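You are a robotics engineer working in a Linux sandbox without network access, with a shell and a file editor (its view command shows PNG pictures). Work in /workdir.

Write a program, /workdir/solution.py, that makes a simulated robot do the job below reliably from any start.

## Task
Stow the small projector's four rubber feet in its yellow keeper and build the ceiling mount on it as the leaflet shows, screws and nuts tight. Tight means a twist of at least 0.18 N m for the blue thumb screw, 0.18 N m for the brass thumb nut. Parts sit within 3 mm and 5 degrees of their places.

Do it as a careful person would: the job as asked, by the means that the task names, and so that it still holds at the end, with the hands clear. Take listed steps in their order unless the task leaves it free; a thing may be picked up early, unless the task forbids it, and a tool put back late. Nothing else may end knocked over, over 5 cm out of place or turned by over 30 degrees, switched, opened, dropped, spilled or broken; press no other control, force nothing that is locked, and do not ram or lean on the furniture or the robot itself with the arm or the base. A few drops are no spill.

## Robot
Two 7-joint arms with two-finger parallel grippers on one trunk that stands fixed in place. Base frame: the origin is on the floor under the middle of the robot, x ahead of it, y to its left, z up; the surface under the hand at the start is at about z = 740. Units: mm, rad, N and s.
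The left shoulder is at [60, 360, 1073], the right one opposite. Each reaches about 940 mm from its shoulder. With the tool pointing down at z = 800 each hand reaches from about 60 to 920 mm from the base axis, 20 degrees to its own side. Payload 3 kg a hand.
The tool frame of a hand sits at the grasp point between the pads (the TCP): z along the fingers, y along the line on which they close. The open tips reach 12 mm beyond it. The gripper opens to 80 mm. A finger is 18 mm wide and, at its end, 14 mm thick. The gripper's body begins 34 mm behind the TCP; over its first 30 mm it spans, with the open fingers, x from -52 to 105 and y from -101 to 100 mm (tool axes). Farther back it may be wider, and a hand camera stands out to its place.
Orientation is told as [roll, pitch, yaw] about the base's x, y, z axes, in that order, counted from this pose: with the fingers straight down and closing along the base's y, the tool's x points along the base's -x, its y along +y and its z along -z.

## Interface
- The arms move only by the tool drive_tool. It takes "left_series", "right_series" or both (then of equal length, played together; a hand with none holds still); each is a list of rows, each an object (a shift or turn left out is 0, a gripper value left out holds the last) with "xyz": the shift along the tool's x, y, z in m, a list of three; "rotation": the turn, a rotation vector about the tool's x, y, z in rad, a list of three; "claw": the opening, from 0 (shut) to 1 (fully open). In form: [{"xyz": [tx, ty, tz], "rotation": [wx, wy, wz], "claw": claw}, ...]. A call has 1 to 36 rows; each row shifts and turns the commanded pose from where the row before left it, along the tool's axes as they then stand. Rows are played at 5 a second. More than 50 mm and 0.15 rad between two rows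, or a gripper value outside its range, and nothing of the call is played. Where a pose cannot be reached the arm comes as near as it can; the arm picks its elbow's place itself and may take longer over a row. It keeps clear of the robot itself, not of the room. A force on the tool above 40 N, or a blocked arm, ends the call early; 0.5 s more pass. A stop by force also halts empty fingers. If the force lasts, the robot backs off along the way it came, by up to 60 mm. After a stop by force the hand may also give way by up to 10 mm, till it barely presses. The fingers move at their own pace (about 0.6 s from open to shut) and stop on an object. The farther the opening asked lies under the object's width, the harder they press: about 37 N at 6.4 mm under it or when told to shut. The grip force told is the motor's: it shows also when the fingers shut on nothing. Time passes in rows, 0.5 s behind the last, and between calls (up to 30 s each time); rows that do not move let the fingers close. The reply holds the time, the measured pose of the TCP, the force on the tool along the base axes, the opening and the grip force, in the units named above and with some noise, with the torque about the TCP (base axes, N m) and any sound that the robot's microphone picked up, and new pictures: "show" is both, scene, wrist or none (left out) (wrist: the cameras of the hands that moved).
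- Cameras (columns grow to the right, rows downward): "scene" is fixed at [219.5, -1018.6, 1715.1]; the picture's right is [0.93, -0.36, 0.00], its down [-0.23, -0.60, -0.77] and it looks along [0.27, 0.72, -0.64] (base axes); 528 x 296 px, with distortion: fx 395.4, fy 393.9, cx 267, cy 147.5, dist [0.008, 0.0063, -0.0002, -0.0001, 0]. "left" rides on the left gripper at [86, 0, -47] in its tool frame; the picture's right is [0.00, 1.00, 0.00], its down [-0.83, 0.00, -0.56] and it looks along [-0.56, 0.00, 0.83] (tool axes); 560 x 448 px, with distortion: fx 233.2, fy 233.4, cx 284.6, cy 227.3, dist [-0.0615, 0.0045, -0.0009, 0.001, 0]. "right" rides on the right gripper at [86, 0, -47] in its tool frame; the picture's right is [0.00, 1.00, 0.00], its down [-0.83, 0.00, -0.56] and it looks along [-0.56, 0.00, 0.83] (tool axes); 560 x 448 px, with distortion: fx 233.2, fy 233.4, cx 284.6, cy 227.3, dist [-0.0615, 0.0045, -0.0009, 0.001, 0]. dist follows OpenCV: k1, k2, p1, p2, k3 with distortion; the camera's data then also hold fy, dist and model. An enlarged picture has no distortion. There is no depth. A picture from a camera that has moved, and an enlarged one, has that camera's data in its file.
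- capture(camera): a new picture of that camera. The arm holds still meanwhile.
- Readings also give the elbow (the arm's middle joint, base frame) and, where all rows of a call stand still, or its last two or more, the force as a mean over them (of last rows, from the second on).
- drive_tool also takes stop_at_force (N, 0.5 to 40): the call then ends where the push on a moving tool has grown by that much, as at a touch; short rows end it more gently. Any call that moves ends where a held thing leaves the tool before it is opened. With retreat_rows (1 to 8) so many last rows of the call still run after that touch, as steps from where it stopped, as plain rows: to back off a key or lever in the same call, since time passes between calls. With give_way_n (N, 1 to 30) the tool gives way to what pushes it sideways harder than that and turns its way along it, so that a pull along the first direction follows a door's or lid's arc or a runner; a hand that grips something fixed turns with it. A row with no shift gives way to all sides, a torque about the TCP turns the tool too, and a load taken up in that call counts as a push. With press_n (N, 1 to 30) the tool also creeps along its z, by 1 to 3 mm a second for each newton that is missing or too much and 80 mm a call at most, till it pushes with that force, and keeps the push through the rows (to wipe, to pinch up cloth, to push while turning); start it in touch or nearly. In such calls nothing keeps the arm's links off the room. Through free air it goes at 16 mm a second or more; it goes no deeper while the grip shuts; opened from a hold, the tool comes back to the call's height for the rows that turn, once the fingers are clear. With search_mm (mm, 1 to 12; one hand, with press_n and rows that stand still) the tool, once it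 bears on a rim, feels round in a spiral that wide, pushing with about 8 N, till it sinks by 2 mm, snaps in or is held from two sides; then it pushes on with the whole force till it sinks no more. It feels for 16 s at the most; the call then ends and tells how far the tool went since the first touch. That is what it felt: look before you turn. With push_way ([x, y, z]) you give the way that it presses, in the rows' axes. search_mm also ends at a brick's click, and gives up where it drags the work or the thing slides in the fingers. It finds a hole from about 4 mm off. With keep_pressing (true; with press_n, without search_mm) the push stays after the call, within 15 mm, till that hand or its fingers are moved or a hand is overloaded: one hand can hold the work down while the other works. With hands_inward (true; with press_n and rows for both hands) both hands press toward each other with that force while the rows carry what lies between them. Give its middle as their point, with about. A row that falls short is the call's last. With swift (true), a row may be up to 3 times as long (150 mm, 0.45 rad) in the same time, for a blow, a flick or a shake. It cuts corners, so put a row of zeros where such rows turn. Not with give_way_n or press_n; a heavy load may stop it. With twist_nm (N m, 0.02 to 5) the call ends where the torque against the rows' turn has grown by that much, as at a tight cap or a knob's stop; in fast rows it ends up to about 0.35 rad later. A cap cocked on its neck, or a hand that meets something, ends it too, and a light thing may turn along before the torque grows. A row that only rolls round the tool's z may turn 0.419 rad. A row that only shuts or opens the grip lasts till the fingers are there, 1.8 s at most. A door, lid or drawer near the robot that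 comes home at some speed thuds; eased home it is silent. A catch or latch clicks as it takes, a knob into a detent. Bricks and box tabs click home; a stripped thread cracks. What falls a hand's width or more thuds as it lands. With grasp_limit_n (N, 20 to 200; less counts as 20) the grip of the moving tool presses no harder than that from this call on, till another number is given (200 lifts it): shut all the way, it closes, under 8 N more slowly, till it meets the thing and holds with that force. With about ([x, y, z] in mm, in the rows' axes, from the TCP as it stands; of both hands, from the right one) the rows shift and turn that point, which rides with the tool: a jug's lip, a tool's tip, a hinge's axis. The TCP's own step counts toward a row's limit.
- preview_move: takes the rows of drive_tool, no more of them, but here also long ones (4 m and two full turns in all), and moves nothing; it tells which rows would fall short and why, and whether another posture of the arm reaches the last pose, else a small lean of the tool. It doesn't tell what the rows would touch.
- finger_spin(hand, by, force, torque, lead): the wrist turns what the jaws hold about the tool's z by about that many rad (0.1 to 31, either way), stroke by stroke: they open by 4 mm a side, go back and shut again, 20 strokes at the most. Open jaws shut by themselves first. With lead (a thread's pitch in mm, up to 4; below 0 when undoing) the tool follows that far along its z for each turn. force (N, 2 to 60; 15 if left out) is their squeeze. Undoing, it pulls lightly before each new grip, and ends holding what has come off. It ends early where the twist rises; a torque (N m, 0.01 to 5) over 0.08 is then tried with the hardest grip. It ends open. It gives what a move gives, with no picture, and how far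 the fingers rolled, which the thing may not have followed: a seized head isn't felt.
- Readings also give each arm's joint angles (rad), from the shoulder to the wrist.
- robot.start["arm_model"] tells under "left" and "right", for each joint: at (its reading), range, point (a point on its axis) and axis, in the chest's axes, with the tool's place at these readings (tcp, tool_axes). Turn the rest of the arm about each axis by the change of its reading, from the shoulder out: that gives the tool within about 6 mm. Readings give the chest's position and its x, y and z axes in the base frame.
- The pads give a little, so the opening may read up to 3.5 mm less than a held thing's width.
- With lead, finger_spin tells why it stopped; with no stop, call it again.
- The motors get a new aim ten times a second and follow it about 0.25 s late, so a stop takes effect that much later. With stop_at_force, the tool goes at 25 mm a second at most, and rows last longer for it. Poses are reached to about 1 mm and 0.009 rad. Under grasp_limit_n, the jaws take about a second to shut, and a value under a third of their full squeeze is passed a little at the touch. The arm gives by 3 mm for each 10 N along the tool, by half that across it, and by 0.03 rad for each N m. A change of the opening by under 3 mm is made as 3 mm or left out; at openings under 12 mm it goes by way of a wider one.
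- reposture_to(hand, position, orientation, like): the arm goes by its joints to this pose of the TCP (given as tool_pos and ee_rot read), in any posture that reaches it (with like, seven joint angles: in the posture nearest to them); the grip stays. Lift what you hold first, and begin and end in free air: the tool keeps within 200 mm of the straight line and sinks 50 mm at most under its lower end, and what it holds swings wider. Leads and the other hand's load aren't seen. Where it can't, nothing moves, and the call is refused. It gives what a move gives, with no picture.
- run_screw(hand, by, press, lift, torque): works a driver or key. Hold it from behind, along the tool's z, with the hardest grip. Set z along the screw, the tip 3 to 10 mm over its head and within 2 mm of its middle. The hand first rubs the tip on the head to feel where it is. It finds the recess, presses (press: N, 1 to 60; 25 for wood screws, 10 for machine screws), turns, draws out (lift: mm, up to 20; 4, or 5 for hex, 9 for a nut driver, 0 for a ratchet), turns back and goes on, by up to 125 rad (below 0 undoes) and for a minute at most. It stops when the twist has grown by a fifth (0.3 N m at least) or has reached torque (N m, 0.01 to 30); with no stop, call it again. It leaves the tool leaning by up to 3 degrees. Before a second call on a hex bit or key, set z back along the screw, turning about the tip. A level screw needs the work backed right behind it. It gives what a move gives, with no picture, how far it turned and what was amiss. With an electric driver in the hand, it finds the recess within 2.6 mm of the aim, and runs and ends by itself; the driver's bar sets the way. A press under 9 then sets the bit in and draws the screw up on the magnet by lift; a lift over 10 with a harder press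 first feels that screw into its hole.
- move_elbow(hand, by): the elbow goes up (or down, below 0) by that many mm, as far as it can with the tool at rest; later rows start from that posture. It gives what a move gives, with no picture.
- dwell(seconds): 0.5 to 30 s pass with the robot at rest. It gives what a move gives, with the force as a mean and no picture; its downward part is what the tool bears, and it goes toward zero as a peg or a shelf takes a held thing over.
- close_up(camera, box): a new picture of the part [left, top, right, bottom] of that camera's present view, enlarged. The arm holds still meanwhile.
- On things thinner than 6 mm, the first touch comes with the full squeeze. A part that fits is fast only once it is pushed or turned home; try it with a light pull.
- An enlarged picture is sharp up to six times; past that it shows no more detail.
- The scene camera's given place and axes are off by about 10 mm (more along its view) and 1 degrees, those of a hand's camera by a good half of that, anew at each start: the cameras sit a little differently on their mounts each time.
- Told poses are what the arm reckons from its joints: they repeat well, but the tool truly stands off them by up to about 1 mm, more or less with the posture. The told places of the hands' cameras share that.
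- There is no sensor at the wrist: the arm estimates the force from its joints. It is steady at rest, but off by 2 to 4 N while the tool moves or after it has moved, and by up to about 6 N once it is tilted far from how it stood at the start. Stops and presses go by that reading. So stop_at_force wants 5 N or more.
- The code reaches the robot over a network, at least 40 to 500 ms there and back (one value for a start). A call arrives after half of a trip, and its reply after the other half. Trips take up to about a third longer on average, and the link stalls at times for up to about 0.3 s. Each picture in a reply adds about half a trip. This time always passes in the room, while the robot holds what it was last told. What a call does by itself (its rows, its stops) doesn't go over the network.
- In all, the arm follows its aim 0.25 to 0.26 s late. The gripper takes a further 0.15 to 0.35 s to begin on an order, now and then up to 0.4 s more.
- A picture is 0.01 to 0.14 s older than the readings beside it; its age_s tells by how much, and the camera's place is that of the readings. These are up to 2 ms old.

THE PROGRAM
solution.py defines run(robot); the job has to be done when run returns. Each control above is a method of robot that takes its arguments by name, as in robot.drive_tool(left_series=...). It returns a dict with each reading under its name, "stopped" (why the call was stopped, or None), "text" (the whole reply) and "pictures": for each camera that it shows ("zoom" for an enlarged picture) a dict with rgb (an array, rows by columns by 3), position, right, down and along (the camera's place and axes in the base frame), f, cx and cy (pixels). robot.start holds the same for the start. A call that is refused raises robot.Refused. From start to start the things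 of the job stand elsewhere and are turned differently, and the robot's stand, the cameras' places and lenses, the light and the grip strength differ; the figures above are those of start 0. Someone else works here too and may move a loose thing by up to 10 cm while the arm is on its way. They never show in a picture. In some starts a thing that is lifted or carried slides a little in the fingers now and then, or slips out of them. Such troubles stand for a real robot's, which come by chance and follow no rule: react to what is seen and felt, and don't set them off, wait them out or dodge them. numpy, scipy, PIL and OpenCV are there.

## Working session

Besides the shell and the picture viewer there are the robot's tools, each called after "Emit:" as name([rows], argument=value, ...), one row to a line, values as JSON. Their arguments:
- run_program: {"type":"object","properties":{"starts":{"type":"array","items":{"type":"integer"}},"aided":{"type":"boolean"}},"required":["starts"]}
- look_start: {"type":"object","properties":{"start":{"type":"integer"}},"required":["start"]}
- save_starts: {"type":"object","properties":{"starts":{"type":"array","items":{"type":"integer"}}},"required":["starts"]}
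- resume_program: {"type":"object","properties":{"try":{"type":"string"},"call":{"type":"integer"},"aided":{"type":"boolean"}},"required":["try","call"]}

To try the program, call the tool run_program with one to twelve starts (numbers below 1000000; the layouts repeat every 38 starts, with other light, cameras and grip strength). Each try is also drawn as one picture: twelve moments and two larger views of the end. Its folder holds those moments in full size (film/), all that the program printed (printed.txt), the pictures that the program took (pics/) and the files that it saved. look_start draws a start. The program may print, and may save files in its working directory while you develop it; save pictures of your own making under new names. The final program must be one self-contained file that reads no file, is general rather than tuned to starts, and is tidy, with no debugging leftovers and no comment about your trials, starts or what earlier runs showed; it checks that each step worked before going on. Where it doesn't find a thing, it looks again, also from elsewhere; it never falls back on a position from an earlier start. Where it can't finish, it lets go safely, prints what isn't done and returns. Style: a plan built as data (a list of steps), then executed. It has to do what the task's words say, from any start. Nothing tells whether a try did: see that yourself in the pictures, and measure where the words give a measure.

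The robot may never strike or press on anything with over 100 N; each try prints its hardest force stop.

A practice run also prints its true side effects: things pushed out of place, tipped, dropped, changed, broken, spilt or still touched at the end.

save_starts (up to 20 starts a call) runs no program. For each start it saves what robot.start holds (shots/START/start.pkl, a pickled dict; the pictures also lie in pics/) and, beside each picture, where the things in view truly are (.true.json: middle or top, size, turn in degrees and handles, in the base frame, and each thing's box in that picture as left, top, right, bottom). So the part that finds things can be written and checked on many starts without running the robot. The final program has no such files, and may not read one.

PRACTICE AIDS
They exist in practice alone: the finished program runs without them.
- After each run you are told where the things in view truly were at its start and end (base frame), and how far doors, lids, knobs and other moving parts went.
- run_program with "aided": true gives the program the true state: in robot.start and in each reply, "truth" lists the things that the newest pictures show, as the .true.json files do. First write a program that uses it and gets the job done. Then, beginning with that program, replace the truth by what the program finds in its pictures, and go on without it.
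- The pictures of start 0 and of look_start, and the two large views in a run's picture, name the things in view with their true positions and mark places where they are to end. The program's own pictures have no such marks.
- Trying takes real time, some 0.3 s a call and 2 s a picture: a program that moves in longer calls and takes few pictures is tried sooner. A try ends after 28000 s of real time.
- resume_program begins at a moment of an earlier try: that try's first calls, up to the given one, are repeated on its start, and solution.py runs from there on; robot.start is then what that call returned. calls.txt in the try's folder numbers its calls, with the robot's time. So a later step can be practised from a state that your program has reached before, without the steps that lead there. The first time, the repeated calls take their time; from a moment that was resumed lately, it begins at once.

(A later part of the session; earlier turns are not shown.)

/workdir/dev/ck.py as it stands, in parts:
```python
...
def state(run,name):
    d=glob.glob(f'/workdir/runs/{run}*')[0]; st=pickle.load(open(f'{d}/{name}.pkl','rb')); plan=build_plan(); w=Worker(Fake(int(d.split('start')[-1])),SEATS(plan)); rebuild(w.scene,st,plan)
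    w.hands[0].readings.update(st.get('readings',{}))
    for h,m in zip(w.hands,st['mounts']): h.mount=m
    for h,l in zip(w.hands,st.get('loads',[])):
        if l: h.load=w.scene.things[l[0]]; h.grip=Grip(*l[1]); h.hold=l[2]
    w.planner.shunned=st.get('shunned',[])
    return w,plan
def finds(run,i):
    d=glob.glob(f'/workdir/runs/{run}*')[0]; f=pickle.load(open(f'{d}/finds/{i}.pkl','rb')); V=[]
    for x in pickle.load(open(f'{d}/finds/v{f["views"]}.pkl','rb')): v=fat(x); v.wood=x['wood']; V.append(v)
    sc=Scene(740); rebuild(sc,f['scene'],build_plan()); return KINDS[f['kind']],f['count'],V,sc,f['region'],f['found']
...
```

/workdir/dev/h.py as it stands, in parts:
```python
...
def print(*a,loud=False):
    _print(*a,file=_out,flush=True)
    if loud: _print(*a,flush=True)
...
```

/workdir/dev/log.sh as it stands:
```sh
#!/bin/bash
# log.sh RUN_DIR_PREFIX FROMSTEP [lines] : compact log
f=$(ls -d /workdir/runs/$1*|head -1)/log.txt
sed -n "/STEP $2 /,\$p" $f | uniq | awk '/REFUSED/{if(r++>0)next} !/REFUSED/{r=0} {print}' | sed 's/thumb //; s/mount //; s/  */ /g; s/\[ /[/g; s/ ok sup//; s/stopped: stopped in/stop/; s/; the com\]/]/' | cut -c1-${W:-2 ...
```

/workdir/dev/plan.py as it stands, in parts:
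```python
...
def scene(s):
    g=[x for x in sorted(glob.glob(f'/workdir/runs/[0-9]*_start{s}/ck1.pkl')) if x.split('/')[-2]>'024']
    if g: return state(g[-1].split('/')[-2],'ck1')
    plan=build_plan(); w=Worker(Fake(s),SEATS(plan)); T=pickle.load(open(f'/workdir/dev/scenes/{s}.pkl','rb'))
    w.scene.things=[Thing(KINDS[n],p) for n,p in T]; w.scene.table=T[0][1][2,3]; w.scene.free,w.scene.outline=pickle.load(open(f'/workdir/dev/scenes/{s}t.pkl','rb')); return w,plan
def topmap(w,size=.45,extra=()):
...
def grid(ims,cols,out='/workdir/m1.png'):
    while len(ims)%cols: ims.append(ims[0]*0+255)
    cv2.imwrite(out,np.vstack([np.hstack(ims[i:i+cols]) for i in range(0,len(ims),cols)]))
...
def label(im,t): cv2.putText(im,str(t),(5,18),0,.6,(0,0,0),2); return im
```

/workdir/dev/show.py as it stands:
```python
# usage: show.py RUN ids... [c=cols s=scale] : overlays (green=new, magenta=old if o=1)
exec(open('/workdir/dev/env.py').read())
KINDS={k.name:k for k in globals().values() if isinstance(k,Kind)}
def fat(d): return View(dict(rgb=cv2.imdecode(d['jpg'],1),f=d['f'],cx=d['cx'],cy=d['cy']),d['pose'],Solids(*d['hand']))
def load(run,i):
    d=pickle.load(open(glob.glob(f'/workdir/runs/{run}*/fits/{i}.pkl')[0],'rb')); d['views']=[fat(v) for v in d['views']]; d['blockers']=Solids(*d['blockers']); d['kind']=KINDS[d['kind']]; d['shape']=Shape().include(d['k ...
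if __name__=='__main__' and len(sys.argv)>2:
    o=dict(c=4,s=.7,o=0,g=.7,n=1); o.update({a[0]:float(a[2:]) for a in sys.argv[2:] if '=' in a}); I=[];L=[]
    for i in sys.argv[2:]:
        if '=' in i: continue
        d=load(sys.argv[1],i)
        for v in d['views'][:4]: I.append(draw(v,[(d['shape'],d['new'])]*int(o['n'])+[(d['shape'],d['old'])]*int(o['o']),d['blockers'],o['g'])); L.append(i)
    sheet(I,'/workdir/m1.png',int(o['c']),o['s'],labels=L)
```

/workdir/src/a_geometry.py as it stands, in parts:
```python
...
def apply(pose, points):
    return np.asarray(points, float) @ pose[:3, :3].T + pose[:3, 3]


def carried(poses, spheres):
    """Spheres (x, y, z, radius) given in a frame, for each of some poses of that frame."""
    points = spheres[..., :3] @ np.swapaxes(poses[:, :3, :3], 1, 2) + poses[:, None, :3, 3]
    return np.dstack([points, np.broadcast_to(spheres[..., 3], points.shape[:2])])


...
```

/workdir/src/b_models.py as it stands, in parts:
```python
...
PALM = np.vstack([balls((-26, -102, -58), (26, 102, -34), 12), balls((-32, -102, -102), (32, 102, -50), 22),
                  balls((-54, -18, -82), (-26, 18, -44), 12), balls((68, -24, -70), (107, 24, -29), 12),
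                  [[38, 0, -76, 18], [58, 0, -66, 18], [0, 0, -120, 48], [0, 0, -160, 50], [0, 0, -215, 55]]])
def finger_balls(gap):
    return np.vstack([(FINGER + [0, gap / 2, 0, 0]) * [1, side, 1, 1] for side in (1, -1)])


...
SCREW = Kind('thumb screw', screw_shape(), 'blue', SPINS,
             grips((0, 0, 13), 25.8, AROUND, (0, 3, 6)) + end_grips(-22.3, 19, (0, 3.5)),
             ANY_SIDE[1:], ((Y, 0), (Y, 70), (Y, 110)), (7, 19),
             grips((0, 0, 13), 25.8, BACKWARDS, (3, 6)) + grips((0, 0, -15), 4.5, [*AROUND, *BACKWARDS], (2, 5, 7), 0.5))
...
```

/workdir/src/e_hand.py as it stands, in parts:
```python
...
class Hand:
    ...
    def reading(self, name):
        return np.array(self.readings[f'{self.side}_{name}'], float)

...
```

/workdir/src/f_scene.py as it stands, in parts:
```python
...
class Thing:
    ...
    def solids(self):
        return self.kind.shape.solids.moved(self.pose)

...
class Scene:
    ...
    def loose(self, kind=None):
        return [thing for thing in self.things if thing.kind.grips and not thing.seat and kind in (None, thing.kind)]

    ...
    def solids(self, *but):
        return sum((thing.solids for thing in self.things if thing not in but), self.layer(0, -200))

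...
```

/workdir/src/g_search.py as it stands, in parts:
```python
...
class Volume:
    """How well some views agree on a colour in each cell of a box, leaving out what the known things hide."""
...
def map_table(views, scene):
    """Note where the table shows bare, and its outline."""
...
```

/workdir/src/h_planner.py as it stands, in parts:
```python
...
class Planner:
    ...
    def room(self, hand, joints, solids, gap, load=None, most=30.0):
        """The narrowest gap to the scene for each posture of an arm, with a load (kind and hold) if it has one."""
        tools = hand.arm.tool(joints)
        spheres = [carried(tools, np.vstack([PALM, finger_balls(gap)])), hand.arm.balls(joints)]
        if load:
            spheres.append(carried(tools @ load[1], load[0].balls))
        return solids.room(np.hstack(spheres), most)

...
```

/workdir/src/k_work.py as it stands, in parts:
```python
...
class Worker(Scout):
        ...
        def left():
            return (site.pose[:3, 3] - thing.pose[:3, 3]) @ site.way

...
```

```bash
cd /workdir; grep -h "SETBACK\|PULL\|^STEP 1[07-9]\|^STEP 20\|screw.*->" runs/038_start14/log.txt | cut -c1-170; echo; grep -h "strokes\|STOP:" runs/038_start{8,10,17}/log.txt | awk '{ if ($1=="strokes") { s=$1" "$2" .."; for(i=NF-12;i<=NF;i++) s=s" "$i; print s } else print substr($0,1,200) }'; grep -h " gap" runs/038_start*/log.txt | awk '{print $4}' | awk 'NR%18==1' | tr '\n' ' '
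```

```text
 PULL right [699.7   79.7  739.91] -> [686.7   69.86 739.91] 4 deg cpu 35
STEP 10 gather 
 PULL left [688.25  70.24 739.57] -> [667.67 104.54 739.57] 0 deg cpu 44
 transfer thumb screw left [842. 114. 754.] -> [418. 271. 753.] STOP lean [21, 21] w 25.8 SPARE cpu 48
 SETBACK sb1 call 399: the spacer was not between the jaws as planned @ place>pick>grasp
STEP 17 place thumb screw 1 in its socket
 transfer thumb screw right [420. 271. 754.] -> [734.  -5. 849.] final lean [44, 44] w 25.8  cpu 57
STEP 18 place thumb screw 2 in its socket
 transfer thumb screw right [ 483. -235.  753.] -> [591.   4. 848.] final lean [16, 75] w 25.8  cpu 58
 SETBACK sb2 call 524: the right arm was stopped: stopped (right hand): the held thing left the tool; the commanded pose is now the measured one @ place>travel>follow_pat
 transfer thumb screw right [ 514. -133.  752.] -> [591.   4. 848.] final lean [1, 90] w 25.8  cpu 61
STEP 19 place thumb screw 3 in its socket
 transfer thumb screw right [ 624. -290.  752.] -> [603. 205. 848.] final lean [1, 89] w 25.8  cpu 62
STEP 20 place thumb screw 4 in its socket
 SETBACK sb3 call 591: the thumb screw cannot be got at @ place>way_out
 SETBACK sb4 call 606: the thumb screw cannot be got at @ place>way_out
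 SETBACK sb5 call 619: the thumb screw cannot be got at @ place>way_out
 SETBACK sb6 call 632: the thumb screw cannot be got at @ place>way_out
 SETBACK sb7 call 645: the thumb screw cannot be got at @ place>way_out
 SETBACK sb8 call 658: the thumb screw cannot be got at @ place>way_out

   [487 reposture_to STOP: stopped (right hand): the held thing left the tool; the commanded pose is now the measured one] [-0.7 -3.4  2.2]
strokes 23 .. -5/-4 -10/-3 -10/-7 -6/5 -21/-17 0/-6 1/-15 16/-11 *18/0 *21/-1 [2.9 0.2 0.1]
strokes 22 .. -12/-13 -8/-1 -7/-3 2/-14 -6/0 0/1 13/-8 *27/-2 *34/-7 [ 1. -0.4 2.3]
strokes 22 .. 0/0 -4/-11 5/-5 9/-4 *-1/3 0/12 -8/-8 7/1 *20/3 *27/-2 [-0.2 -3. 0.8]
strokes 23 .. 0/-1 -7/0 0/8 2/11 10/4 11/-6 16/12 *41/1 *35/2 [ 1.8 -1.3 1.2]
   [1028 reposture_to STOP: stopped (right hand): the held thing left the tool; the commanded pose is now the measured one] [-1.7 -0.8 -1.3]
   [1085 drive_tool STOP: stopped in row 8 (right hand): it sank and bears again, or is held from two sides; the commanded pose is now the measured one] [0.2 0.4 1.7]
   [1110 drive_tool STOP: stopped in row 8 (left hand): it sank and bears again, or is held from two sides; the commanded pose is now the measured one] [ 3.5 -2.2  0.7]
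strokes 38 .. 0/4 33/11 *17/4 *12/2 *12/-1 *15/5 *15/-2 *11/-1 *15/-2 [ 1.2 -1.2 1.9]
strokes 43 .. 12/7 18/11 *23/0 *16/10 *18/1 *18/-6 *18/14 *25/5 *19/2 [ 0.9 -3.5 1.4]
strokes 23 .. -15/7 -5/-15 8/0 3/0 -11/-19 -7/-6 -4/-22 24/0 *30/1 *23/-7 [3.2 0.4 3.5]
strokes 23 .. 0/0 -17/2 -2/7 -1/5 -11/-4 -4/0 9/12 *25/-2 *29/1 [ 2.6 -0.2 4.5]
strokes 23 .. *-1/-13 2/0 1/4 0/-5 2/-8 2/9 -2/2 8/-3 *26/-13 *28/-8 [2.5 0.2 3.9]
strokes 23 .. -16/7 8/13 1/-18 15/-4 *-8/2 -5/1 20/1 *22/-11 *23/-2 [1.5 0.5 3. ]
strokes 48 .. *-10/-37 *-3/-21 *-8/-21 *-11/-31 *-14/-24 -19/-10 -12/-20 -10/-45 *-6/-29 [ 2.3 -0.9 -0.8]
strokes 10 .. -17/-19 -2/-30 *-6/-28 *-13/-34 *-5/-23 *-11/-23 *-6/-31 *-6/-23 *-8/-5 [ 1.4 0.1 -1.6]
strokes 36 .. -28/-25 -14/-19 *-14/-36 *-12/-26 *-10/-27 *-7/-18 *-9/-13 *-8/-28 *0/-41 [ 0.3 0.4 -0.7]
   [348 drive_tool STOP: stopped in row 3 (left hand): the force on the tool passed its limit at 40 N (the readings are from after the stop); the commanded pose is now the measured one] [1.9 0.6 2.1]
strokes 27 .. -8/-25 4/-9 12/-10 *16/3 *19/-8 *12/8 *15/-7 *17/0 *12/-12 *18/-8 [-1.4 -1.6 -1.6]
strokes 23 .. -1/0 -6/16 -18/-5 -11/1 -13/-15 -5/7 -12/3 20/3 *42/0 *22/-13 [-1.7 -0.9 -1.6]
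strokes 24 .. -7/-4 -2/-8 -6/-18 -22/6 -5/2 0/-10 -14/-3 19/-4 *17/-11 *18/10 [-1.3 -0.1 -1.7]
strokes 23 .. -24/14 -8/6 -23/-6 1/8 -1/7 -8/1 -1/-2 34/0 *34/-3 *13/1 [-1.1 -0.8 -1.9]
   [1271 drive_tool STOP: stopped in row 8 (right hand): it sank and bears again, or is held from two sides; the commanded pose is now the measured one] [-0.9 -1.8 -1.8]
   [1297 drive_tool STOP: stopped in row 8 (left hand): it sank and bears again, or is held from two sides; the commanded pose is now the measured one] [ 1.9 -3.1  4.1]
strokes 33 .. 12/25 11/19 10/27 14/21 23/14 10/17 58/15 *40/16 *50/7 [ 1.3 -2. 1.4]
strokes 38 .. 18/19 20/18 14/-3 9/15 9/8 11/11 26/15 *42/4 *38/4 [ 1. -0.6 1.3]
24.9 24.9 26.0 41.7 29.3 29.2 
```

```bash
cd /workdir; cat > dev/t.py <<'E'
exec(open('/workdir/dev/plan.py').read())
grid([label(topmap(state(r,c)[0],.5),r+c) for r,c in (('038_start14','ck1'),('038_start14','ck20'),('038_start10','ck1'),('038_start10','ck20'))],2)
E
python dev/t.py
```

```text
(no output)
```

View /workdir/m1.png

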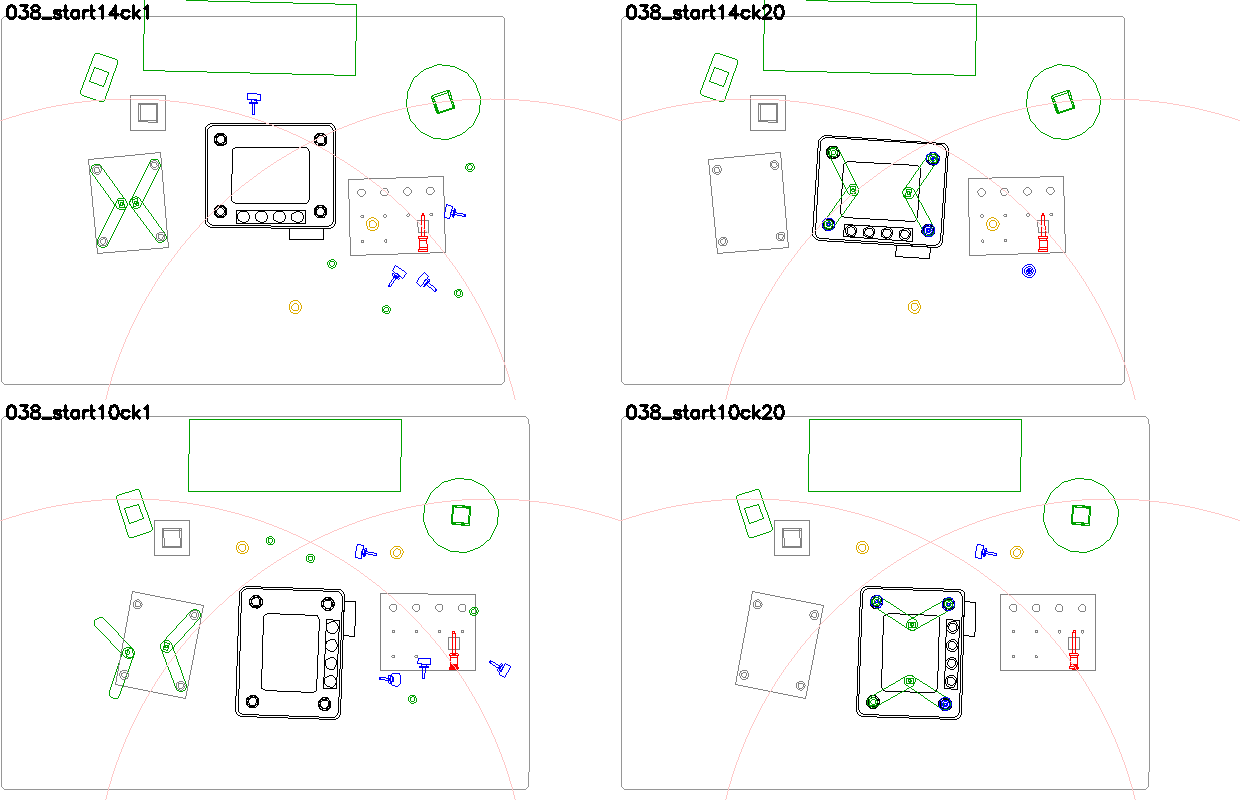

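```bash
cd /workdir; W=170 bash dev/log.sh 038_start10 18 22;  W=170 bash dev/log.sh 038_start10 19 16; W=170 bash dev/log.sh 038_start10 20 60 | grep -v "look_about"; grep "strokes" runs/038_start10/log.txt | tail -3 | cut -c1-700
```

```text
STEP 18 place screw 2 in its socket
 sits False out -94.10 aside 127.99 angle 90.1
 transfer screw right [514. -227. 761.] -> [642. -36. 848.] final lean [45, 45] w 25.8 cpu 51
 fit#102 sight screw 0.79 n 266 d [0.17 -0.3 -0.05] rot 0.7
 SETBACK sb1 call 431: the screw or something else was in the way of the fingers @ place>pick>grasp>close_in
 fit#103 look_about screw tray 0.77 n 1669 d [-0.39 -0.1 -0.29] rot 0.1
 fit#104 look_about locking pin 0.65 n 1092 d [-0.08 -0.26 -0.23] rot 1.6
 fit#105 look_about screw 0.77 n 920 d [-0.86 0.36 -0.25] rot 3.5
 find#12 screw x1 4v 1s 0.75(513,-227,760 89°)
 transfer screw left [492. -157. 748.] -> [642. -36. 848.] final lean [25, 45] w 25.8 cpu 53
 fit#106 sight screw 0.79 n 260 d [-0.51 0.54 0.25] rot 1.1
 gap 24.1 grip 25.1
 fit#107 measure_hold screw 0.79 n 235 d [-0.26 0.06 0.43] rot 1.2
 fit#108 measure_projector projector 0.71 n 420 d [0.69 0.63 0.03] rot 0.2
 fit#109 measure_site spacer 0.86 n 29 d [0.24 -0.12 -0. ] rot 0.0
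 fit#110 measure_hold screw 0.84 n 243 d [-0. 0.19 -0.01] rot 0.1
 lowered NO TOUCH [-0.26 0.17 -1.83] [-0.1 0.1 -0.4]
 fit#111 measure_projector projector 0.70 n 444 d [0.17 0.19 -0.39] rot 0.2
 fit#112 measure_projector projector 0.76 n 431 d [-0.3 0.32 0.15] rot 0.1
 fit#113 measure_site spacer 0.92 n 30 d [-0.04 -0.07 0. ] rot 0.0
 fit#114 measure_seated screw 0.85 n 189 d [-0.06 0.47 0.02] rot 0.4
 sits True out 3.22 aside 0.47 angle 0.4
STEP 19 place screw 3 in its socket
 sits False out -93.97 aside 312.69 angle 90.1
 transfer screw right [514. -228. 760.] -> [444. -28. 848.] final lean [44, 45] w 25.8 cpu 54
 fit#115 sight screw 0.81 n 266 d [0.32 0.02 0.29] rot 0.5
 SETBACK sb2 call 477: the screw or something else was in the way of the fingers @ place>pick>grasp>close_in
 fit#116 look_about screw tray 0.77 n 1671 d [0.07 -0.04 -0. ] rot 0.1
 fit#117 look_about locking pin 0.67 n 1099 d [0.24 -0.2 -0.04] rot 0.1
 find#13 screw x1 4v 1s 0.74(513,-228,760 89°)
 transfer screw left [514. -228. 760.] -> [444. -28. 848.] final lean [5, 89] w 25.8 cpu 56
 fit#118 sight screw 0.80 n 209 d [-0.32 1.02 0.34] rot 0.7
 gap 24.5 grip 25.3
 fit#119 measure_hold screw 0.69/0.81 n 102 d [0.96 0.13 -0.5 ] rot 8.3
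 fit#120 measure_projector projector 0.80 n 469 d [-0.25 -1.41 0.74] rot 0.1
 fit#121 measure_site spacer 0.92 n 59 d [-0.18 0.01 0.02] rot 0.0
 fit#122 measure_hold screw 0.73 n 106 d [-0.11 -0.23 0.45] rot 0.4
 lowered NO TOUCH [-0.57 -0.15 -2.43] [0.2 0.1 -1.7]
STEP 20 place screw 4 in its socket
 sits False out -94.72 aside 374.18 angle 90.1
 transfer screw right [745. -112. 752.] -> [317. 300. 752.] STOP lean [1, 0] w 41.3 cpu 58
 fit#127 sight screw 0.81 n 248 d [-1.08 -0.66 0.58] rot 0.4
 gap 40.9 grip 24.8
 fit#128 measure_hold screw 0.82 n 240 d [0.09 -0.14 0.4 ] rot 0.3
 fit#129 measure_hold screw 0.78 n 240 d [-0.06 -0.25 -0.06] rot 0.2
 lowered NO TOUCH [0.29 0.62 0.53] [1.4 -2.5 6.6]
 fit#130 sight screw 0.43/0.63 n 247 d [0.29 1.91 0.9 ] rot 0.8
 sits False out -92.89 aside 229.49 angle 90.6
 transfer screw left [316. 302. 754.] -> [447. 115. 849.] final lean [45, 44] w 25.8 cpu 59
 fit#131 sight screw FAIL sup 0.00 n 263 d [-0.03 -0.05 0. ] rot 0.0
 SETBACK sb3 call 541: the screw is not seen where it should be @ place>pick>sight
 find#14 screw x1 4v 1s 0.12(437,364,870 83°)
 find#15 screw x1 4v 0s 
 find#16 screw x1 60v 8s 0.30(818,609,882 92°) 0.23(279,220,772 87°)
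 find#17 screw x1 4v 0s 
 find#18 screw x1 4v 2s 0.18(348,273,834 101°) 0.16(334,191,823 90°)
 find#19 screw x1 4v 0s 
 find#20 screw x1 60v 6s 0.85(444,-28,850 1°) 0.19(331,163,850 111°)
 sits False out 3.21 aside 142.97 angle 1.4
 SETBACK sb4 call 768: the screw cannot be got at @ place>way_out
 fit#132 locate_projector projector 0.79 n 1055 d [0.44 1.72 -0.93] rot 0.1
 projector moved by 2.2
 find#21 screw x1 4v 0s 
 find#22 screw x1 60v 9s 0.41(697,532,753 96°) 0.35(704,547,744 102°)
 find#23 screw x1 4v 7s 0.31(700,534,732 19°) 0.24(689,589,727 62°)
 find#24 screw x1 4v 7s 0.21(691,545,733 13°) 0.18(718,571,896 169°)
 find#25 screw x1 4v 0s 
 find#26 screw x1 60v 4s 0.83(648,109,849 1°)
 sits False out 3.44 aside 200.69 angle 1.8
 SETBACK sb5 call 984: the screw cannot be got at @ place>way_out
 fit#133 locate_projector projector 0.79 n 1061 d [-0.26 -0.09 -0.06] rot 0.0
 projector moved by 0.3
 find#27 screw x1 4v 0s 
 find#28 screw x1 60v 5s 0.64(260,205,754 91°) 0.37(326,164,797 101°)
 sits False out -90.92 aside 207.09 angle 91.7
 transfer screw right [260. 205. 755.] -> [447. 116. 848.] final lean [32, 59] w 25.8 cpu 469
 REFUSED after 1083 reposture_to was refused: it found no way there; nothing moved right [0.41 0.29 0.02 1.74 -0.01 1.11 1.51] -> [1.17 1.02 0.23 1.11 -0.33 1.59 -0.4 ]
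 SETBACK sb6 call 1086: the right arm finds no clear path @ place>pick>hover_over>travel>follow_path>follow_path
 transfer screw right [260. 205. 755.] -> [447. 116. 848.] final lean [7, 89] w 25.8 cpu 469
 REFUSED after 1086 reposture_to was refused: it found no way there; nothing moved right [1.18 0.84 0.25 1. -0.31 1.88 -0.45] -> [0.99 0.72 0.37 1.5 -0.49 1.27 -1.83]
 fit#136 sight screw 0.22/0.78 n 207 d [-4.73 2.45 -0.45] rot 2.5
 gap 24.5 grip 24.8
 fit#137 measure_hold screw 0.79 n 92 d [0.07 -0.24 -0.91] rot 1.6
 fit#138 measure_projector projector 0.78 n 478 d [0.01 -0.53 0.41] rot 0.3
 fit#139 measure_site spacer 0.91 n 65 d [-0.1 -0.22 0.02] rot 0.0
 fit#140 measure_hold screw 0.72 n 94 d [0.09 -0.01 -0.12] rot 0.3
 lowered NO TOUCH [-0.26 -0.04 -1.54] [0.9 5.8 5.2]
 fit#141 measure_projector projector 0.72 n 391 d [0.03 -0.07 -0.44] rot 0.0
 fit#142 measure_projector projector 0.74 n 519 d [0.13 -0.13 0.18] rot 0.0
 fit#143 measure_site spacer 0.84 n 27 d [-0.12 -0.01 -0. ] rot 0.0
 fit#144 measure_seated screw 0.82 n 148 d [-0.26 -0.03 -0.01] rot 1.6
 sits True out 3.19 aside 0.26 angle 1.6
== checkpoint step 21 call 1112 t 1483.8 cpu 470
STEP 21 align screw 1 in its socket
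 fit#145 measure_projector projector 0.74 n 395 d [0.18 0.15 -0.24] rot 0.3
 gap 22.8 grip 25.2
   strokes 48 -20/-28 -22/-10 -27/-33 -20/-23 -18/-19 -47/-27 -26/-29 -20/-18 -24/-22 -20/-11 -27/-25 -31/-4 -20/-20 -20/-13 -30/-28 -20/-20 -16/-18 -35/-23 -20/-33 -23/-20 -33/-17 -4/-22 *-23/-18 -19/-16 -32/-27 -21/-9 -18/-29 -20/-6 -12/-24 -26/-26 -9/-19 *-12/-18 -25/-32 -15/-25 -40/-29 -21/-17 -18/-9 -14/-6 -6/-13 *-10/-37 *-3/-21 *-8/-21 *-11/-31 *-14/-24 -19/-10 -12/-20 -10/-45 *-6/-29 [ 2.3 -0.9 -0.8]
   strokes 10 -9/-17 -17/-19 -2/-30 *-6/-28 *-13/-34 *-5/-23 *-11/-23 *-6/-31 *-6/-23 *-8/-5 [ 1.4  0.1 -1.6]
   strokes 36 -30/-30 -25/-39 -16/-24 -33/-22 -25/-33 -31/-28 -1/-27 *-26/-26 -19/-15 -40/-38 -19/-17 -17/-30 -19/-24 -20/-30 -25/-29 -12/-35 *-26/-32 -39/-24 -31/-30 -25/-15 -28/-16 -23/-37 -26/-49 -22/-37 -23/-30 -36/-37 -37/-41 -28/-25 -14/-19 *-14/-36 *-12/-26 *-10/-27 *-7/-18 *-9/-13 *-8/-28 *0/-41 [ 0.3  0.4 -0.7]
```

```bash
cd /workdir; cat src/g_search.py
```

```text
# ------------------------------------------------------------------------------------------------ search

REGION = np.array([[270, -600], [1020, 620]])  # the part of the table that is searched


class Volume:
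    """How well some views agree on a colour in each cell of a box, leaving out what the known things hide."""

    CELL = 2.5

    def __init__(self, views, colour, low, high, things):
        self.low = np.array(low, float)
        count = ((np.array(high) - low) / self.CELL).astype(int) + 1
        levels = self.low[2] + self.CELL * np.arange(count[2])
        sums = np.zeros((count[2], count[1], count[0], 2), np.float32)
        for view in views:
            evidence, lens = np.log(0.08 + 0.92 * view.share(colour)), view.small_lens()
            cover = np.zeros_like(evidence) + view.heights(view.hand)
            for thing in things:
                cover = np.maximum(cover, view.heights(thing.solids) * (2 if thing.kind.colour == colour else 1))
            corners = np.c_[rectangle(0.5, 0.5) + 0.5, np.ones(4)] * [*evidence.shape[::-1], 1] @ np.linalg.inv(lens).T
            for level, height in zip(sums, levels):
                ground = view.eye + corners * (height - view.eye[2]) / np.minimum(corners[:, 2:], -1e-5)
                cells = (ground[:, :2] - self.low[:2]) / self.CELL
                (x0, y0), (x1, y1) = np.clip([cells.min(0), cells.max(0) + 1], 0, count[:2]).astype(int)
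                if x1 > x0 and y1 > y0 and height < view.eye[2] - 40:
                    origin = np.r_[self.low[:2] + self.CELL * np.array([x0, y0]), height] - view.eye
                    seen = (cover < height).astype(np.float32)
                    level[y0:y1, x0:x1] += cv2.warpPerspective(
                        cv2.merge([evidence * seen, seen]), lens @ np.c_[self.CELL * X, self.CELL * Y, origin],
                        (x1 - x0, y1 - y0), flags=cv2.INTER_LINEAR | cv2.WARP_INVERSE_MAP)
        sums[:, :, [0, -1]] = sums[:, [0, -1]] = sums[[0, -1]] = (-2, 1)
        # What few views show counts against a match, both inside a shape and around it.
        self.inner, self.outer = (np.exp((sums[..., 0] + doubt) / (sums[..., 1] + 0.5)).T for doubt in (-0.5, -0.25))

    def cells(self, points):
        index = np.clip(((points - self.low) / self.CELL + 0.5).astype(np.int32), 0, np.array(self.inner.shape) - 1)
        return tuple(np.moveaxis(index, -1, 0))

    def points(self, least):
        return self.low + self.CELL * np.argwhere(self.inner > least)

    def score(self, kind, poses, count=None):
        """How much more of the colour there is inside a kind's shape than around it, at each of some poses."""
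        turned, places = np.swapaxes(poses[:, :3, :3], 1, 2).astype(np.float32), poses[:, None, :3, 3].astype(np.float32)
        inner, outer = (values[self.cells(points[:count].astype(np.float32) @ turned + places)].mean(1)
                        for values, points in ((self.inner, kind.inner), (self.outer, kind.outer)))
        return inner - 0.75 * outer

    def climb(self, kind, poses, random, tilt):
        """Jog each pose to a better score nearby."""
        scores, centre = self.score(kind, poses), kind.inner.mean(0)
        spread = np.repeat([3 + kind.radius / 25, tilt], 3) * (1 if kind.grips else np.array([1, 1, 0, 0, 0, 1]))
        for share in (1, 1, 0.7, 0.5, 0.35, 0.25):
            jogs = random.normal(size=(len(poses) * 50, 6)) * spread * share
            tried = np.repeat(poses, 50, 0)
            axes = Rotation.from_rotvec(jogs[:, 3:]).as_matrix() @ tried[:, :3, :3]
            tried = frame(tried[:, :3, 3] + (tried[:, :3, :3] - axes) @ centre + jogs[:, :3], axes)
            found = self.score(kind, tried).reshape(-1, 50)
            better = found.max(1) > scores
            poses[better] = tried[found.argmax(1) + 50 * np.arange(len(poses))][better]
            scores = np.maximum(scores, found.max(1))
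        return poses, scores

    def guesses(self, kind, scene, random):
        """Poses, with their scores, that all lie at the place where the colour fits a kind best."""
        seeds, count = self.points(0.45), 40000
        seeds = seeds[scene.over_table(seeds)]
        if not len(seeds):
            return []
        attitudes, anchors, seeds = (a[random.integers(len(a), size=count)] for a in (kind.attitudes, kind.inner, seeds))
        poses = frame(seeds - (attitudes[:, :3, :3] @ anchors[..., None])[..., 0], attitudes[:, :3, :3])
        if not kind.grips:
            poses[:, 2, 3] = scene.table
        poses = poses[np.argsort(-self.score(kind, poses, 24))[:2000]]
        poses, scores = self.climb(kind, poses[np.argsort(-self.score(kind, poses))[:40]], random, 0.1)
        best, centre = poses[scores.argmax()], kind.inner.mean(0)
        poses = np.vstack([frame(apply(best, centre)) @ kind.attitudes @ frame(-centre), [best]])
        poses, scores = self.climb(kind, poses, random, 0.05)
        restful = (np.abs(poses[:, 2, None, :3] - np.array(kind.rests)[:, 2, :3]).max(-1) < 0.25).any(1)
        kept = []
        for k in np.argsort(-scores - 0.1 * restful):
            if scores[k] > scores.max() - 0.2 and all(twist_between(kind, poses[k], pose) > 0.4 for pose, _ in kept):
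                kept.append((poses[k], scores[k]))
        return kept

    def erase(self, solids):
        low, high = solids.bounds()
        box = tuple(slice(a, b + 1) for a, b in zip(self.cells(low.min(0) - 12), self.cells(high.max(0) + 12)))
        index = np.argwhere(self.inner[box] > 0.3) + [part.start for part in box]
        self.inner[tuple(index[solids.distance(self.low + self.CELL * index) < 10].T)] = 0.3


def twist_between(kind, a, b):
    """The angle between two poses of a kind, leaving out its symmetries."""
    if kind.round:
        return angle_between(a[:3, 2], b[:3, 2])
    return apart(a, closest(b @ kind.turns, a))[1]


def measure(kind, poses, views, blockers, random):
    """The best fit of a kind's edges, begun from each of some rough poses at one place."""
    points = apply(poses[0], kind.balls[:, :3])
    worth = [(view.inside(view.project(points)) & ((blockers + view.hand).hits(view.eye, points) > 0.97)).mean()
             * view.scale(points.mean(0)) if view.inside(view.project(points)).any() else 0 for view in views]
    views = [views[k] for k in np.argsort(worth)[::-1][:4 if kind.round else 7] if worth[k] > 0]
    spread = np.array([5, 5, 5, 0.15, 0.15, 0.15] if kind.grips else [8, 8, 0.5, 0.003, 0.003, 0.1])
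    reach = 2.5 + kind.radius / 30

    fits = []
    for k in range(len(poses) + 24):
        pose = poses[k] if k < len(poses) else fits[k % 3 % len(fits)].pose
        if k >= len(poses):
            centre = apply(pose, kind.inner.mean(0))
            pose = frame(centre) @ from_twist(random.normal(size=6) * spread * 1.3) @ frame(-centre) @ pose
        fits = sorted(fits + [fit(kind.shape, pose, views, spread, blockers, 2.5 * reach, reach, 0.4)], key=evidence)[::-1]
        if k >= min(2, len(poses) - 1) and not min(0.015 * k, 0.4) < fits[0].support < 0.7:
            break
    sides = [np.eye(4)] + [frame(kind.inner.mean(0)) @ turn(X, np.pi) @ frame(-kind.inner.mean(0))] * kind.round
    if kind is FOOT:  # both its ends look alike
        sides = [max(sides, key=lambda side: (fits[0].pose @ side)[2, 2])]
    return max((fit(kind.shape, fits[0].pose @ side, views, spread, blockers, 0.0, 1.8, 0.4) for side in sides), key=evidence)


def by_colour(kind, count, views, scene, region, random):
    """Yields rough poses of a kind for each of so many places that have its colour, the likeliest first."""
    top = 125 + 1.2 * kind.radius if any(thing.seat for thing in scene.things) else 130 if kind in (LEAFLET, POST) else 55
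    low, high = (np.r_[corner, scene.table + height] for corner, height in zip(region, (-3, top)))
    volume = Volume(views, kind.colour, low, high, scene.things)
    for _ in range(count):
        guesses = volume.guesses(kind, scene, random)
        if not guesses or guesses[0][1] < 0.1:
            return
        volume.erase(kind.shape.solids.moved(guesses[0][0]))
        yield [pose for pose, _ in guesses[:30]]


def by_outline(kind, count, views, scene):
    """The same for places on the projector's deck, where a dark thing shows by its edges alone."""
    solids, sky = PROJECTOR.shape.solids, 2e4 * Z
    spots = np.mgrid[-124:125:2.0, -99:100:2.0, 0:1].reshape(3, -1).T
    spots[:, 2] = sky[2] * (1 - np.concatenate([solids.hits(sky, part, 0.0) for part in np.array_split(spots, 12)]))
    spots = np.vstack([spots[spots[:, 2] > DECK - 1], [(x, y, RING_FLOOR + out) for x, y in RINGS for out in (0, 3)]])
    spots = apply(scene.projector.pose, spots)
    spots = spots[scene.solids(scene.projector).distance(spots + 8 * Z) > 7]
    attitudes = [kind.rests[0]] + [spun @ kind.rests[1] for spun in SPINS[:12]]
    sums, counts = np.zeros((len(attitudes), len(spots))), np.full(len(spots), 1.0)
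    for view in views:
        seen = np.flatnonzero(view.inside(view.project(spots + 8 * Z), 15))
        seen = seen[view.hand.hits(view.eye, spots[seen]) > 1]
        if len(seen):
            middle, coloured = spots[seen].mean(0), view.share_at(kind.colour, spots[seen] + 4 * Z)
            counts[seen] += 1
            for scores, attitude in zip(sums, attitudes):
                points, tangents = view.edges(kind.shape, frame(middle) @ attitude, Solids(), 30)
                points = apply(attitude, points)
                normals = view.normals(points + middle, tangents @ attitude[:3, :3].T)[1]
                if len(points):
                    step_up = view.contrast(view.project(points[:, None] + spots[seen]), normals, 2.5)
                    scores[seen] += (step_up / (step_up + 0.12)).mean(0) * (0.3 + 0.7 * coloured)
    sums /= counts
    for _ in range(count):
        near = np.linalg.norm(spots - spots[sums.max(0).argmax()], axis=1) < 12
        yield [frame(spots[near][sums[k, near].argmax()]) @ attitudes[k] for k in np.argsort(-sums[:, near].max(1))[:4]]
        sums[:, near] = 0


def credit(thing, views, scene):
    """How far a find is to be believed, going by what it lies on or in."""
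    kind, solids = thing.kind, scene.solids()
    if not kind.grips:
        return 1.0
    points = apply(thing.pose, kind.balls[:, :3])
    lowest = points[points[:, 2] < points[:, 2].min() + 2].mean(0)
    doubts = [(0.7, lowest[2] < scene.table - 3.5), (0.7, kind.round and solids.distance(points).min() > 4),
              (0.5, any(big.solids.distance(thing.middle[None])[0] < 1.5 for big in [scene.projector] + scene.all(LEAFLET)))]
    if kind is FOOT:  # shadows, the keeper's rings and the print on the label can pass for one
        inner = apply(thing.pose, kind.inner)
        shares = [view.share_at(kind.colour, inner).mean() for view in views if view.inside(view.project(inner)).all()]
        inner = apply(inverse(scene.projector.pose), inner)
        buried = (PROJECTOR.shape.solids.distance(inner) < -0.5) & (KEEPER.shape.solids.distance(inner) > 0)
        doubts += [(0.5, np.median(shares or [0]) < 0.25), (0.5, solids.distance([lowest - 3 * Z])[0] > 1.5),
                   (0.6, buried.mean() > 0.1), (0.8, LABEL.distance(inner).min() < 0)]
    return np.prod([factor for factor, applies in doubts if applies])


def find(kind, count, views, scene, region, random):
    """Look for so many more things of a kind in a region (two corners); gives each find with its merit, best first."""
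    found = []
    for poses in chain(by_colour(kind, count + 6, views, scene, region, random),
                       by_outline(kind, count + 8, views, scene) if kind is FOOT else []):
        if kind is not FOOT and sum(merit > kind.proof for merit, _ in found) >= count:
            break
        best = measure(kind, poses, views, scene.solids(), random)
        thing = Thing(kind, best.pose)
        merit = best.support * best.count / (best.count + 0.1 * len(kind.shape.edges)) * credit(thing, views, scene)
        twins = [entry for entry in found if np.mean(entry[1].solids.distance(apply(thing.pose, kind.inner)) < 2) > 0.3]
        if all(merit > other for other, _ in twins):
            found = [entry for entry in found if entry not in twins] + [(merit, thing)]
    return sorted(found, key=lambda entry: -entry[0])


def find_projector(views, scene, random):
    """The projector's rough pose, going by its yellow keeper and its dark deck."""
    low, high = (np.r_[corner, scene.table + height] for corner, height in zip(REGION, (65, 100)))
    guesses = Volume(views, KEEPER.colour, low, high, []).guesses(KEEPER, scene, random)
    if not guesses or guesses[0][1] < 0.2:
        raise Setback('the projector is not to be found')
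    both = guesses[0][0] @ frame(KEEPER.middle) @ HALVES @ frame(-KEEPER.middle)
    return both[Volume(views, PROJECTOR.colour, low, high, []).score(PROJECTOR, both).argmax()]


def map_table(views, scene):
    """Note where the table shows bare, and its outline."""
    low, high = (np.r_[corner, scene.table + side * Volume.CELL] for corner, side in zip(REGION, (-0.5, 1.6)))
    bare = (Volume(views, 'wood', low, high, []).inner[..., 1] > 0.45).astype(np.uint8)
    bare = cv2.morphologyEx(cv2.medianBlur(bare, 5), cv2.MORPH_OPEN, np.ones((5, 5)))
    _, labels, sizes, _ = cv2.connectedComponentsWithStats(bare)
    wood = np.argwhere(labels == 1 + sizes[1:, cv2.CC_STAT_AREA].argmax())
    scene.outline = low[:2] + Volume.CELL * cv2.convexHull(wood)[:, 0]
    radii = Volume.CELL * cv2.distanceTransform(bare, cv2.DIST_L2, 5)[::6, ::6]
    scene.free = np.c_[low[:2] + Volume.CELL * 6 * np.argwhere(radii > 20), radii[radii > 20]]
```

```bash
cd /workdir; cat > dev/t.py <<'E'
exec(open('/workdir/dev/plan.py').read())
for i in (129,130,136): d=load('038_start10',i); print(i,apply(d['new'],SCREW.middle),d['new'][:3,2],apply(d['new'],[0,0,13]))
w,plan=state('038_start10','sb1'); T=w.planner.shunned[0]; t=min(w.scene.loose(SCREW),key=lambda t:np.linalg.norm(t.middle-T[:3,3])); print(T,t.pose)
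for o in w.scene.things:
    for nm,s in (('palm',PALM),('fingers',finger_balls(34.8))):
        r=o.solids.room(carried(T[None],s),12)[0]
        if r<12: print(o.kind.name,nm,r)
print(w.hands[1].pose, w.hands[1].reading('ft_force'))
E
python dev/t.py; python dev/show.py 038_start10 102 103 c=3 s=.6
```

```text
129 [315.16 299.53 777.4 ] [ 1.   -0.01 -0.  ] [329.95 299.43 777.37]
130 [315.58 302.53 753.8 ] [ 1.   -0.   -0.01] [330.36 302.5  753.67]
136 [255.65 207.47 754.53] [-0.2   0.98 -0.03] [252.7  221.95 754.16]
[[  -0.71    0.04   -0.71  531.11]
 [   0.06    1.      0.   -227.43]
 [   0.71   -0.04   -0.71  763.65]
 [   0.      0.      0.      1.  ]] [[   0.01    0.04    1.    515.89]
 [  -0.04    1.     -0.04 -227.15]
 [  -1.     -0.04    0.01  761.21]
 [   0.      0.      0.      1.  ]]
screw tray palm 10.819418427644926
screw tray fingers 1.8788072507877072
locking pin palm 10.016164719499312
thumb screw fingers 4.435840334135502
[[  -0.71    0.04   -0.7   580.7 ]
 [   0.06    1.     -0.01 -227.3 ]
 [   0.7    -0.05   -0.71  814.  ]
 [   0.      0.      0.      1.  ]] [ 0.  -0.9  1. ]
```

View /workdir/m1.png

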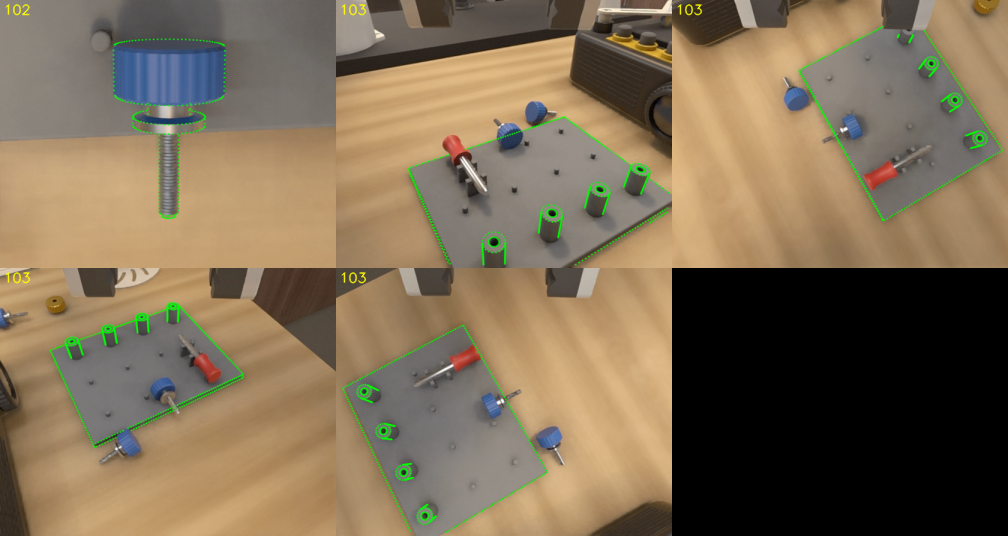

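```bash
cd /workdir; grep -n "def screw_tray_shape" -A12 src/b_models.py; cat > dev/t.py <<'E'
exec(open('/workdir/dev/plan.py').read())
REGION=np.array([[60,-760],[1120,760]]); I=[]
for r in ('038_start10','038_start8','038_start14','038_start17'):
    k,c,V,sc,reg,f=finds(r,1); low, high = (np.r_[corner, sc.table + side * Volume.CELL] for corner, side in zip(REGION, (-0.5, 1.6)))
    im=Volume(V,'wood',low,high,[]).inner[...,1]; I.append(np.dstack([(im[::-1,::-1]*255).astype('u1')]*3).copy()); map_table(V,sc); print(sc.outline.min(0),sc.outline.max(0))
    for x in (200,270): cv2.line(I[-1],(0,int((1120-x)/2.5)),(700,int((1120-x)/2.5)),(0,0,255))
grid(I,2)
E
python dev/t.py
```

```text
94:def screw_tray_shape():
95-    shape = Shape(3.0).box((-76.2, -95.1, 0), (76.2, 95.1, 7))
96-    for y in (-69, -23, 23, 69):
97-        shape.lathe([(7.3, 7), (7.3, 32.2), (3.4, 32.2), (3.4, 31)], shift(48.4, y)).add(cylinder(2.5, 7, 12, shift(1, y)))
98-    return shape.add(cylinder(2.5, 7, 12, shift(-49, 23)), cylinder(2.5, 7, 12, shift(-49, 69)),
99-                     block((-34, -63, 7), (-11, -42, 26)))
100-
101-
102-def arm_tray_shape():
103-    shape = Shape(3.0).box((-94.8, -71.8, 0), (94.8, 71.8, 6.2))
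104-    for x, y in rectangle(72, 57.7):
105-        shape.lathe([(8.8, 6.2), (8.8, 24), (5.2, 24), (5.2, 26.6), (0, 26.6)], shift(x, y))
106-    return shape
[ 227.5 -437.5] [1075.   757.5]
[ 232.5 -387.5] [1082.5  757.5]
[ 282.5 -390. ] [1117.5  757.5]
[ 225.  -487.5] [1080.   757.5]
```

View /workdir/m1.png

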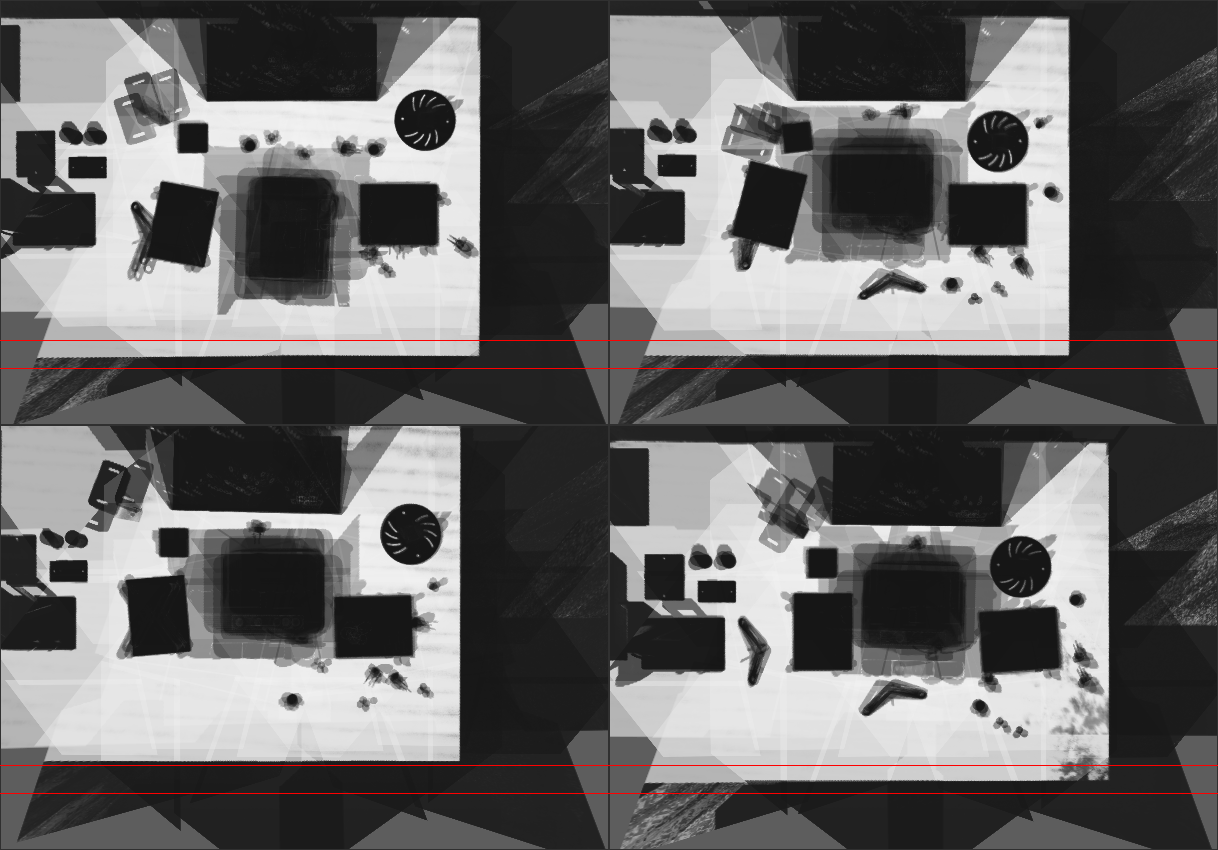

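```bash
cd /workdir; python - <<'E'
import cv2,numpy as np,glob,json
I=[]
for s in (17,14):
    f=sorted(glob.glob(f'shots/{s}/pics/*left.png') or glob.glob(f'shots/{s}/*left.png'))[0]; I.append(cv2.imread(f))
cv2.imwrite('m1.png',np.hstack(I)); print(f)
names={}
for s in range(38):
    for f in glob.glob(f'shots/{s}/**/*.true.json',recursive=True):
        d=json.load(open(f)); 
        for t in (d if isinstance(d,list) else d.get('things',[])): names.setdefault(t['name'],t)
for n,t in names.items(): print(n,t.get('size'),t.get('centre',t.get('middle')))
E
```

```text
shots/14/pics/000_left.png
small projector [260.0, 231.0, 94.0] [672.0, 15.0, 787.0]
rubber foot [17.0, 16.0, 17.0] [772.0, 78.0, 838.0]
white spacer [17.0, 17.0, 18.0] [596.0, -440.0, 749.0]
mount arm [67.0, 167.0, 36.0] [633.0, 389.0, 752.0]
mount disc [150.0, 150.0, 48.0] [770.0, -322.0, 764.0]
drop post [88.0, 50.0, 88.0] [795.0, 316.0, 784.0]
red locking pin [17.0, 17.0, 76.0] [551.0, -337.0, 764.0]
blue thumb screw [26.0, 26.0, 41.0] [478.0, -122.0, 753.0]
```

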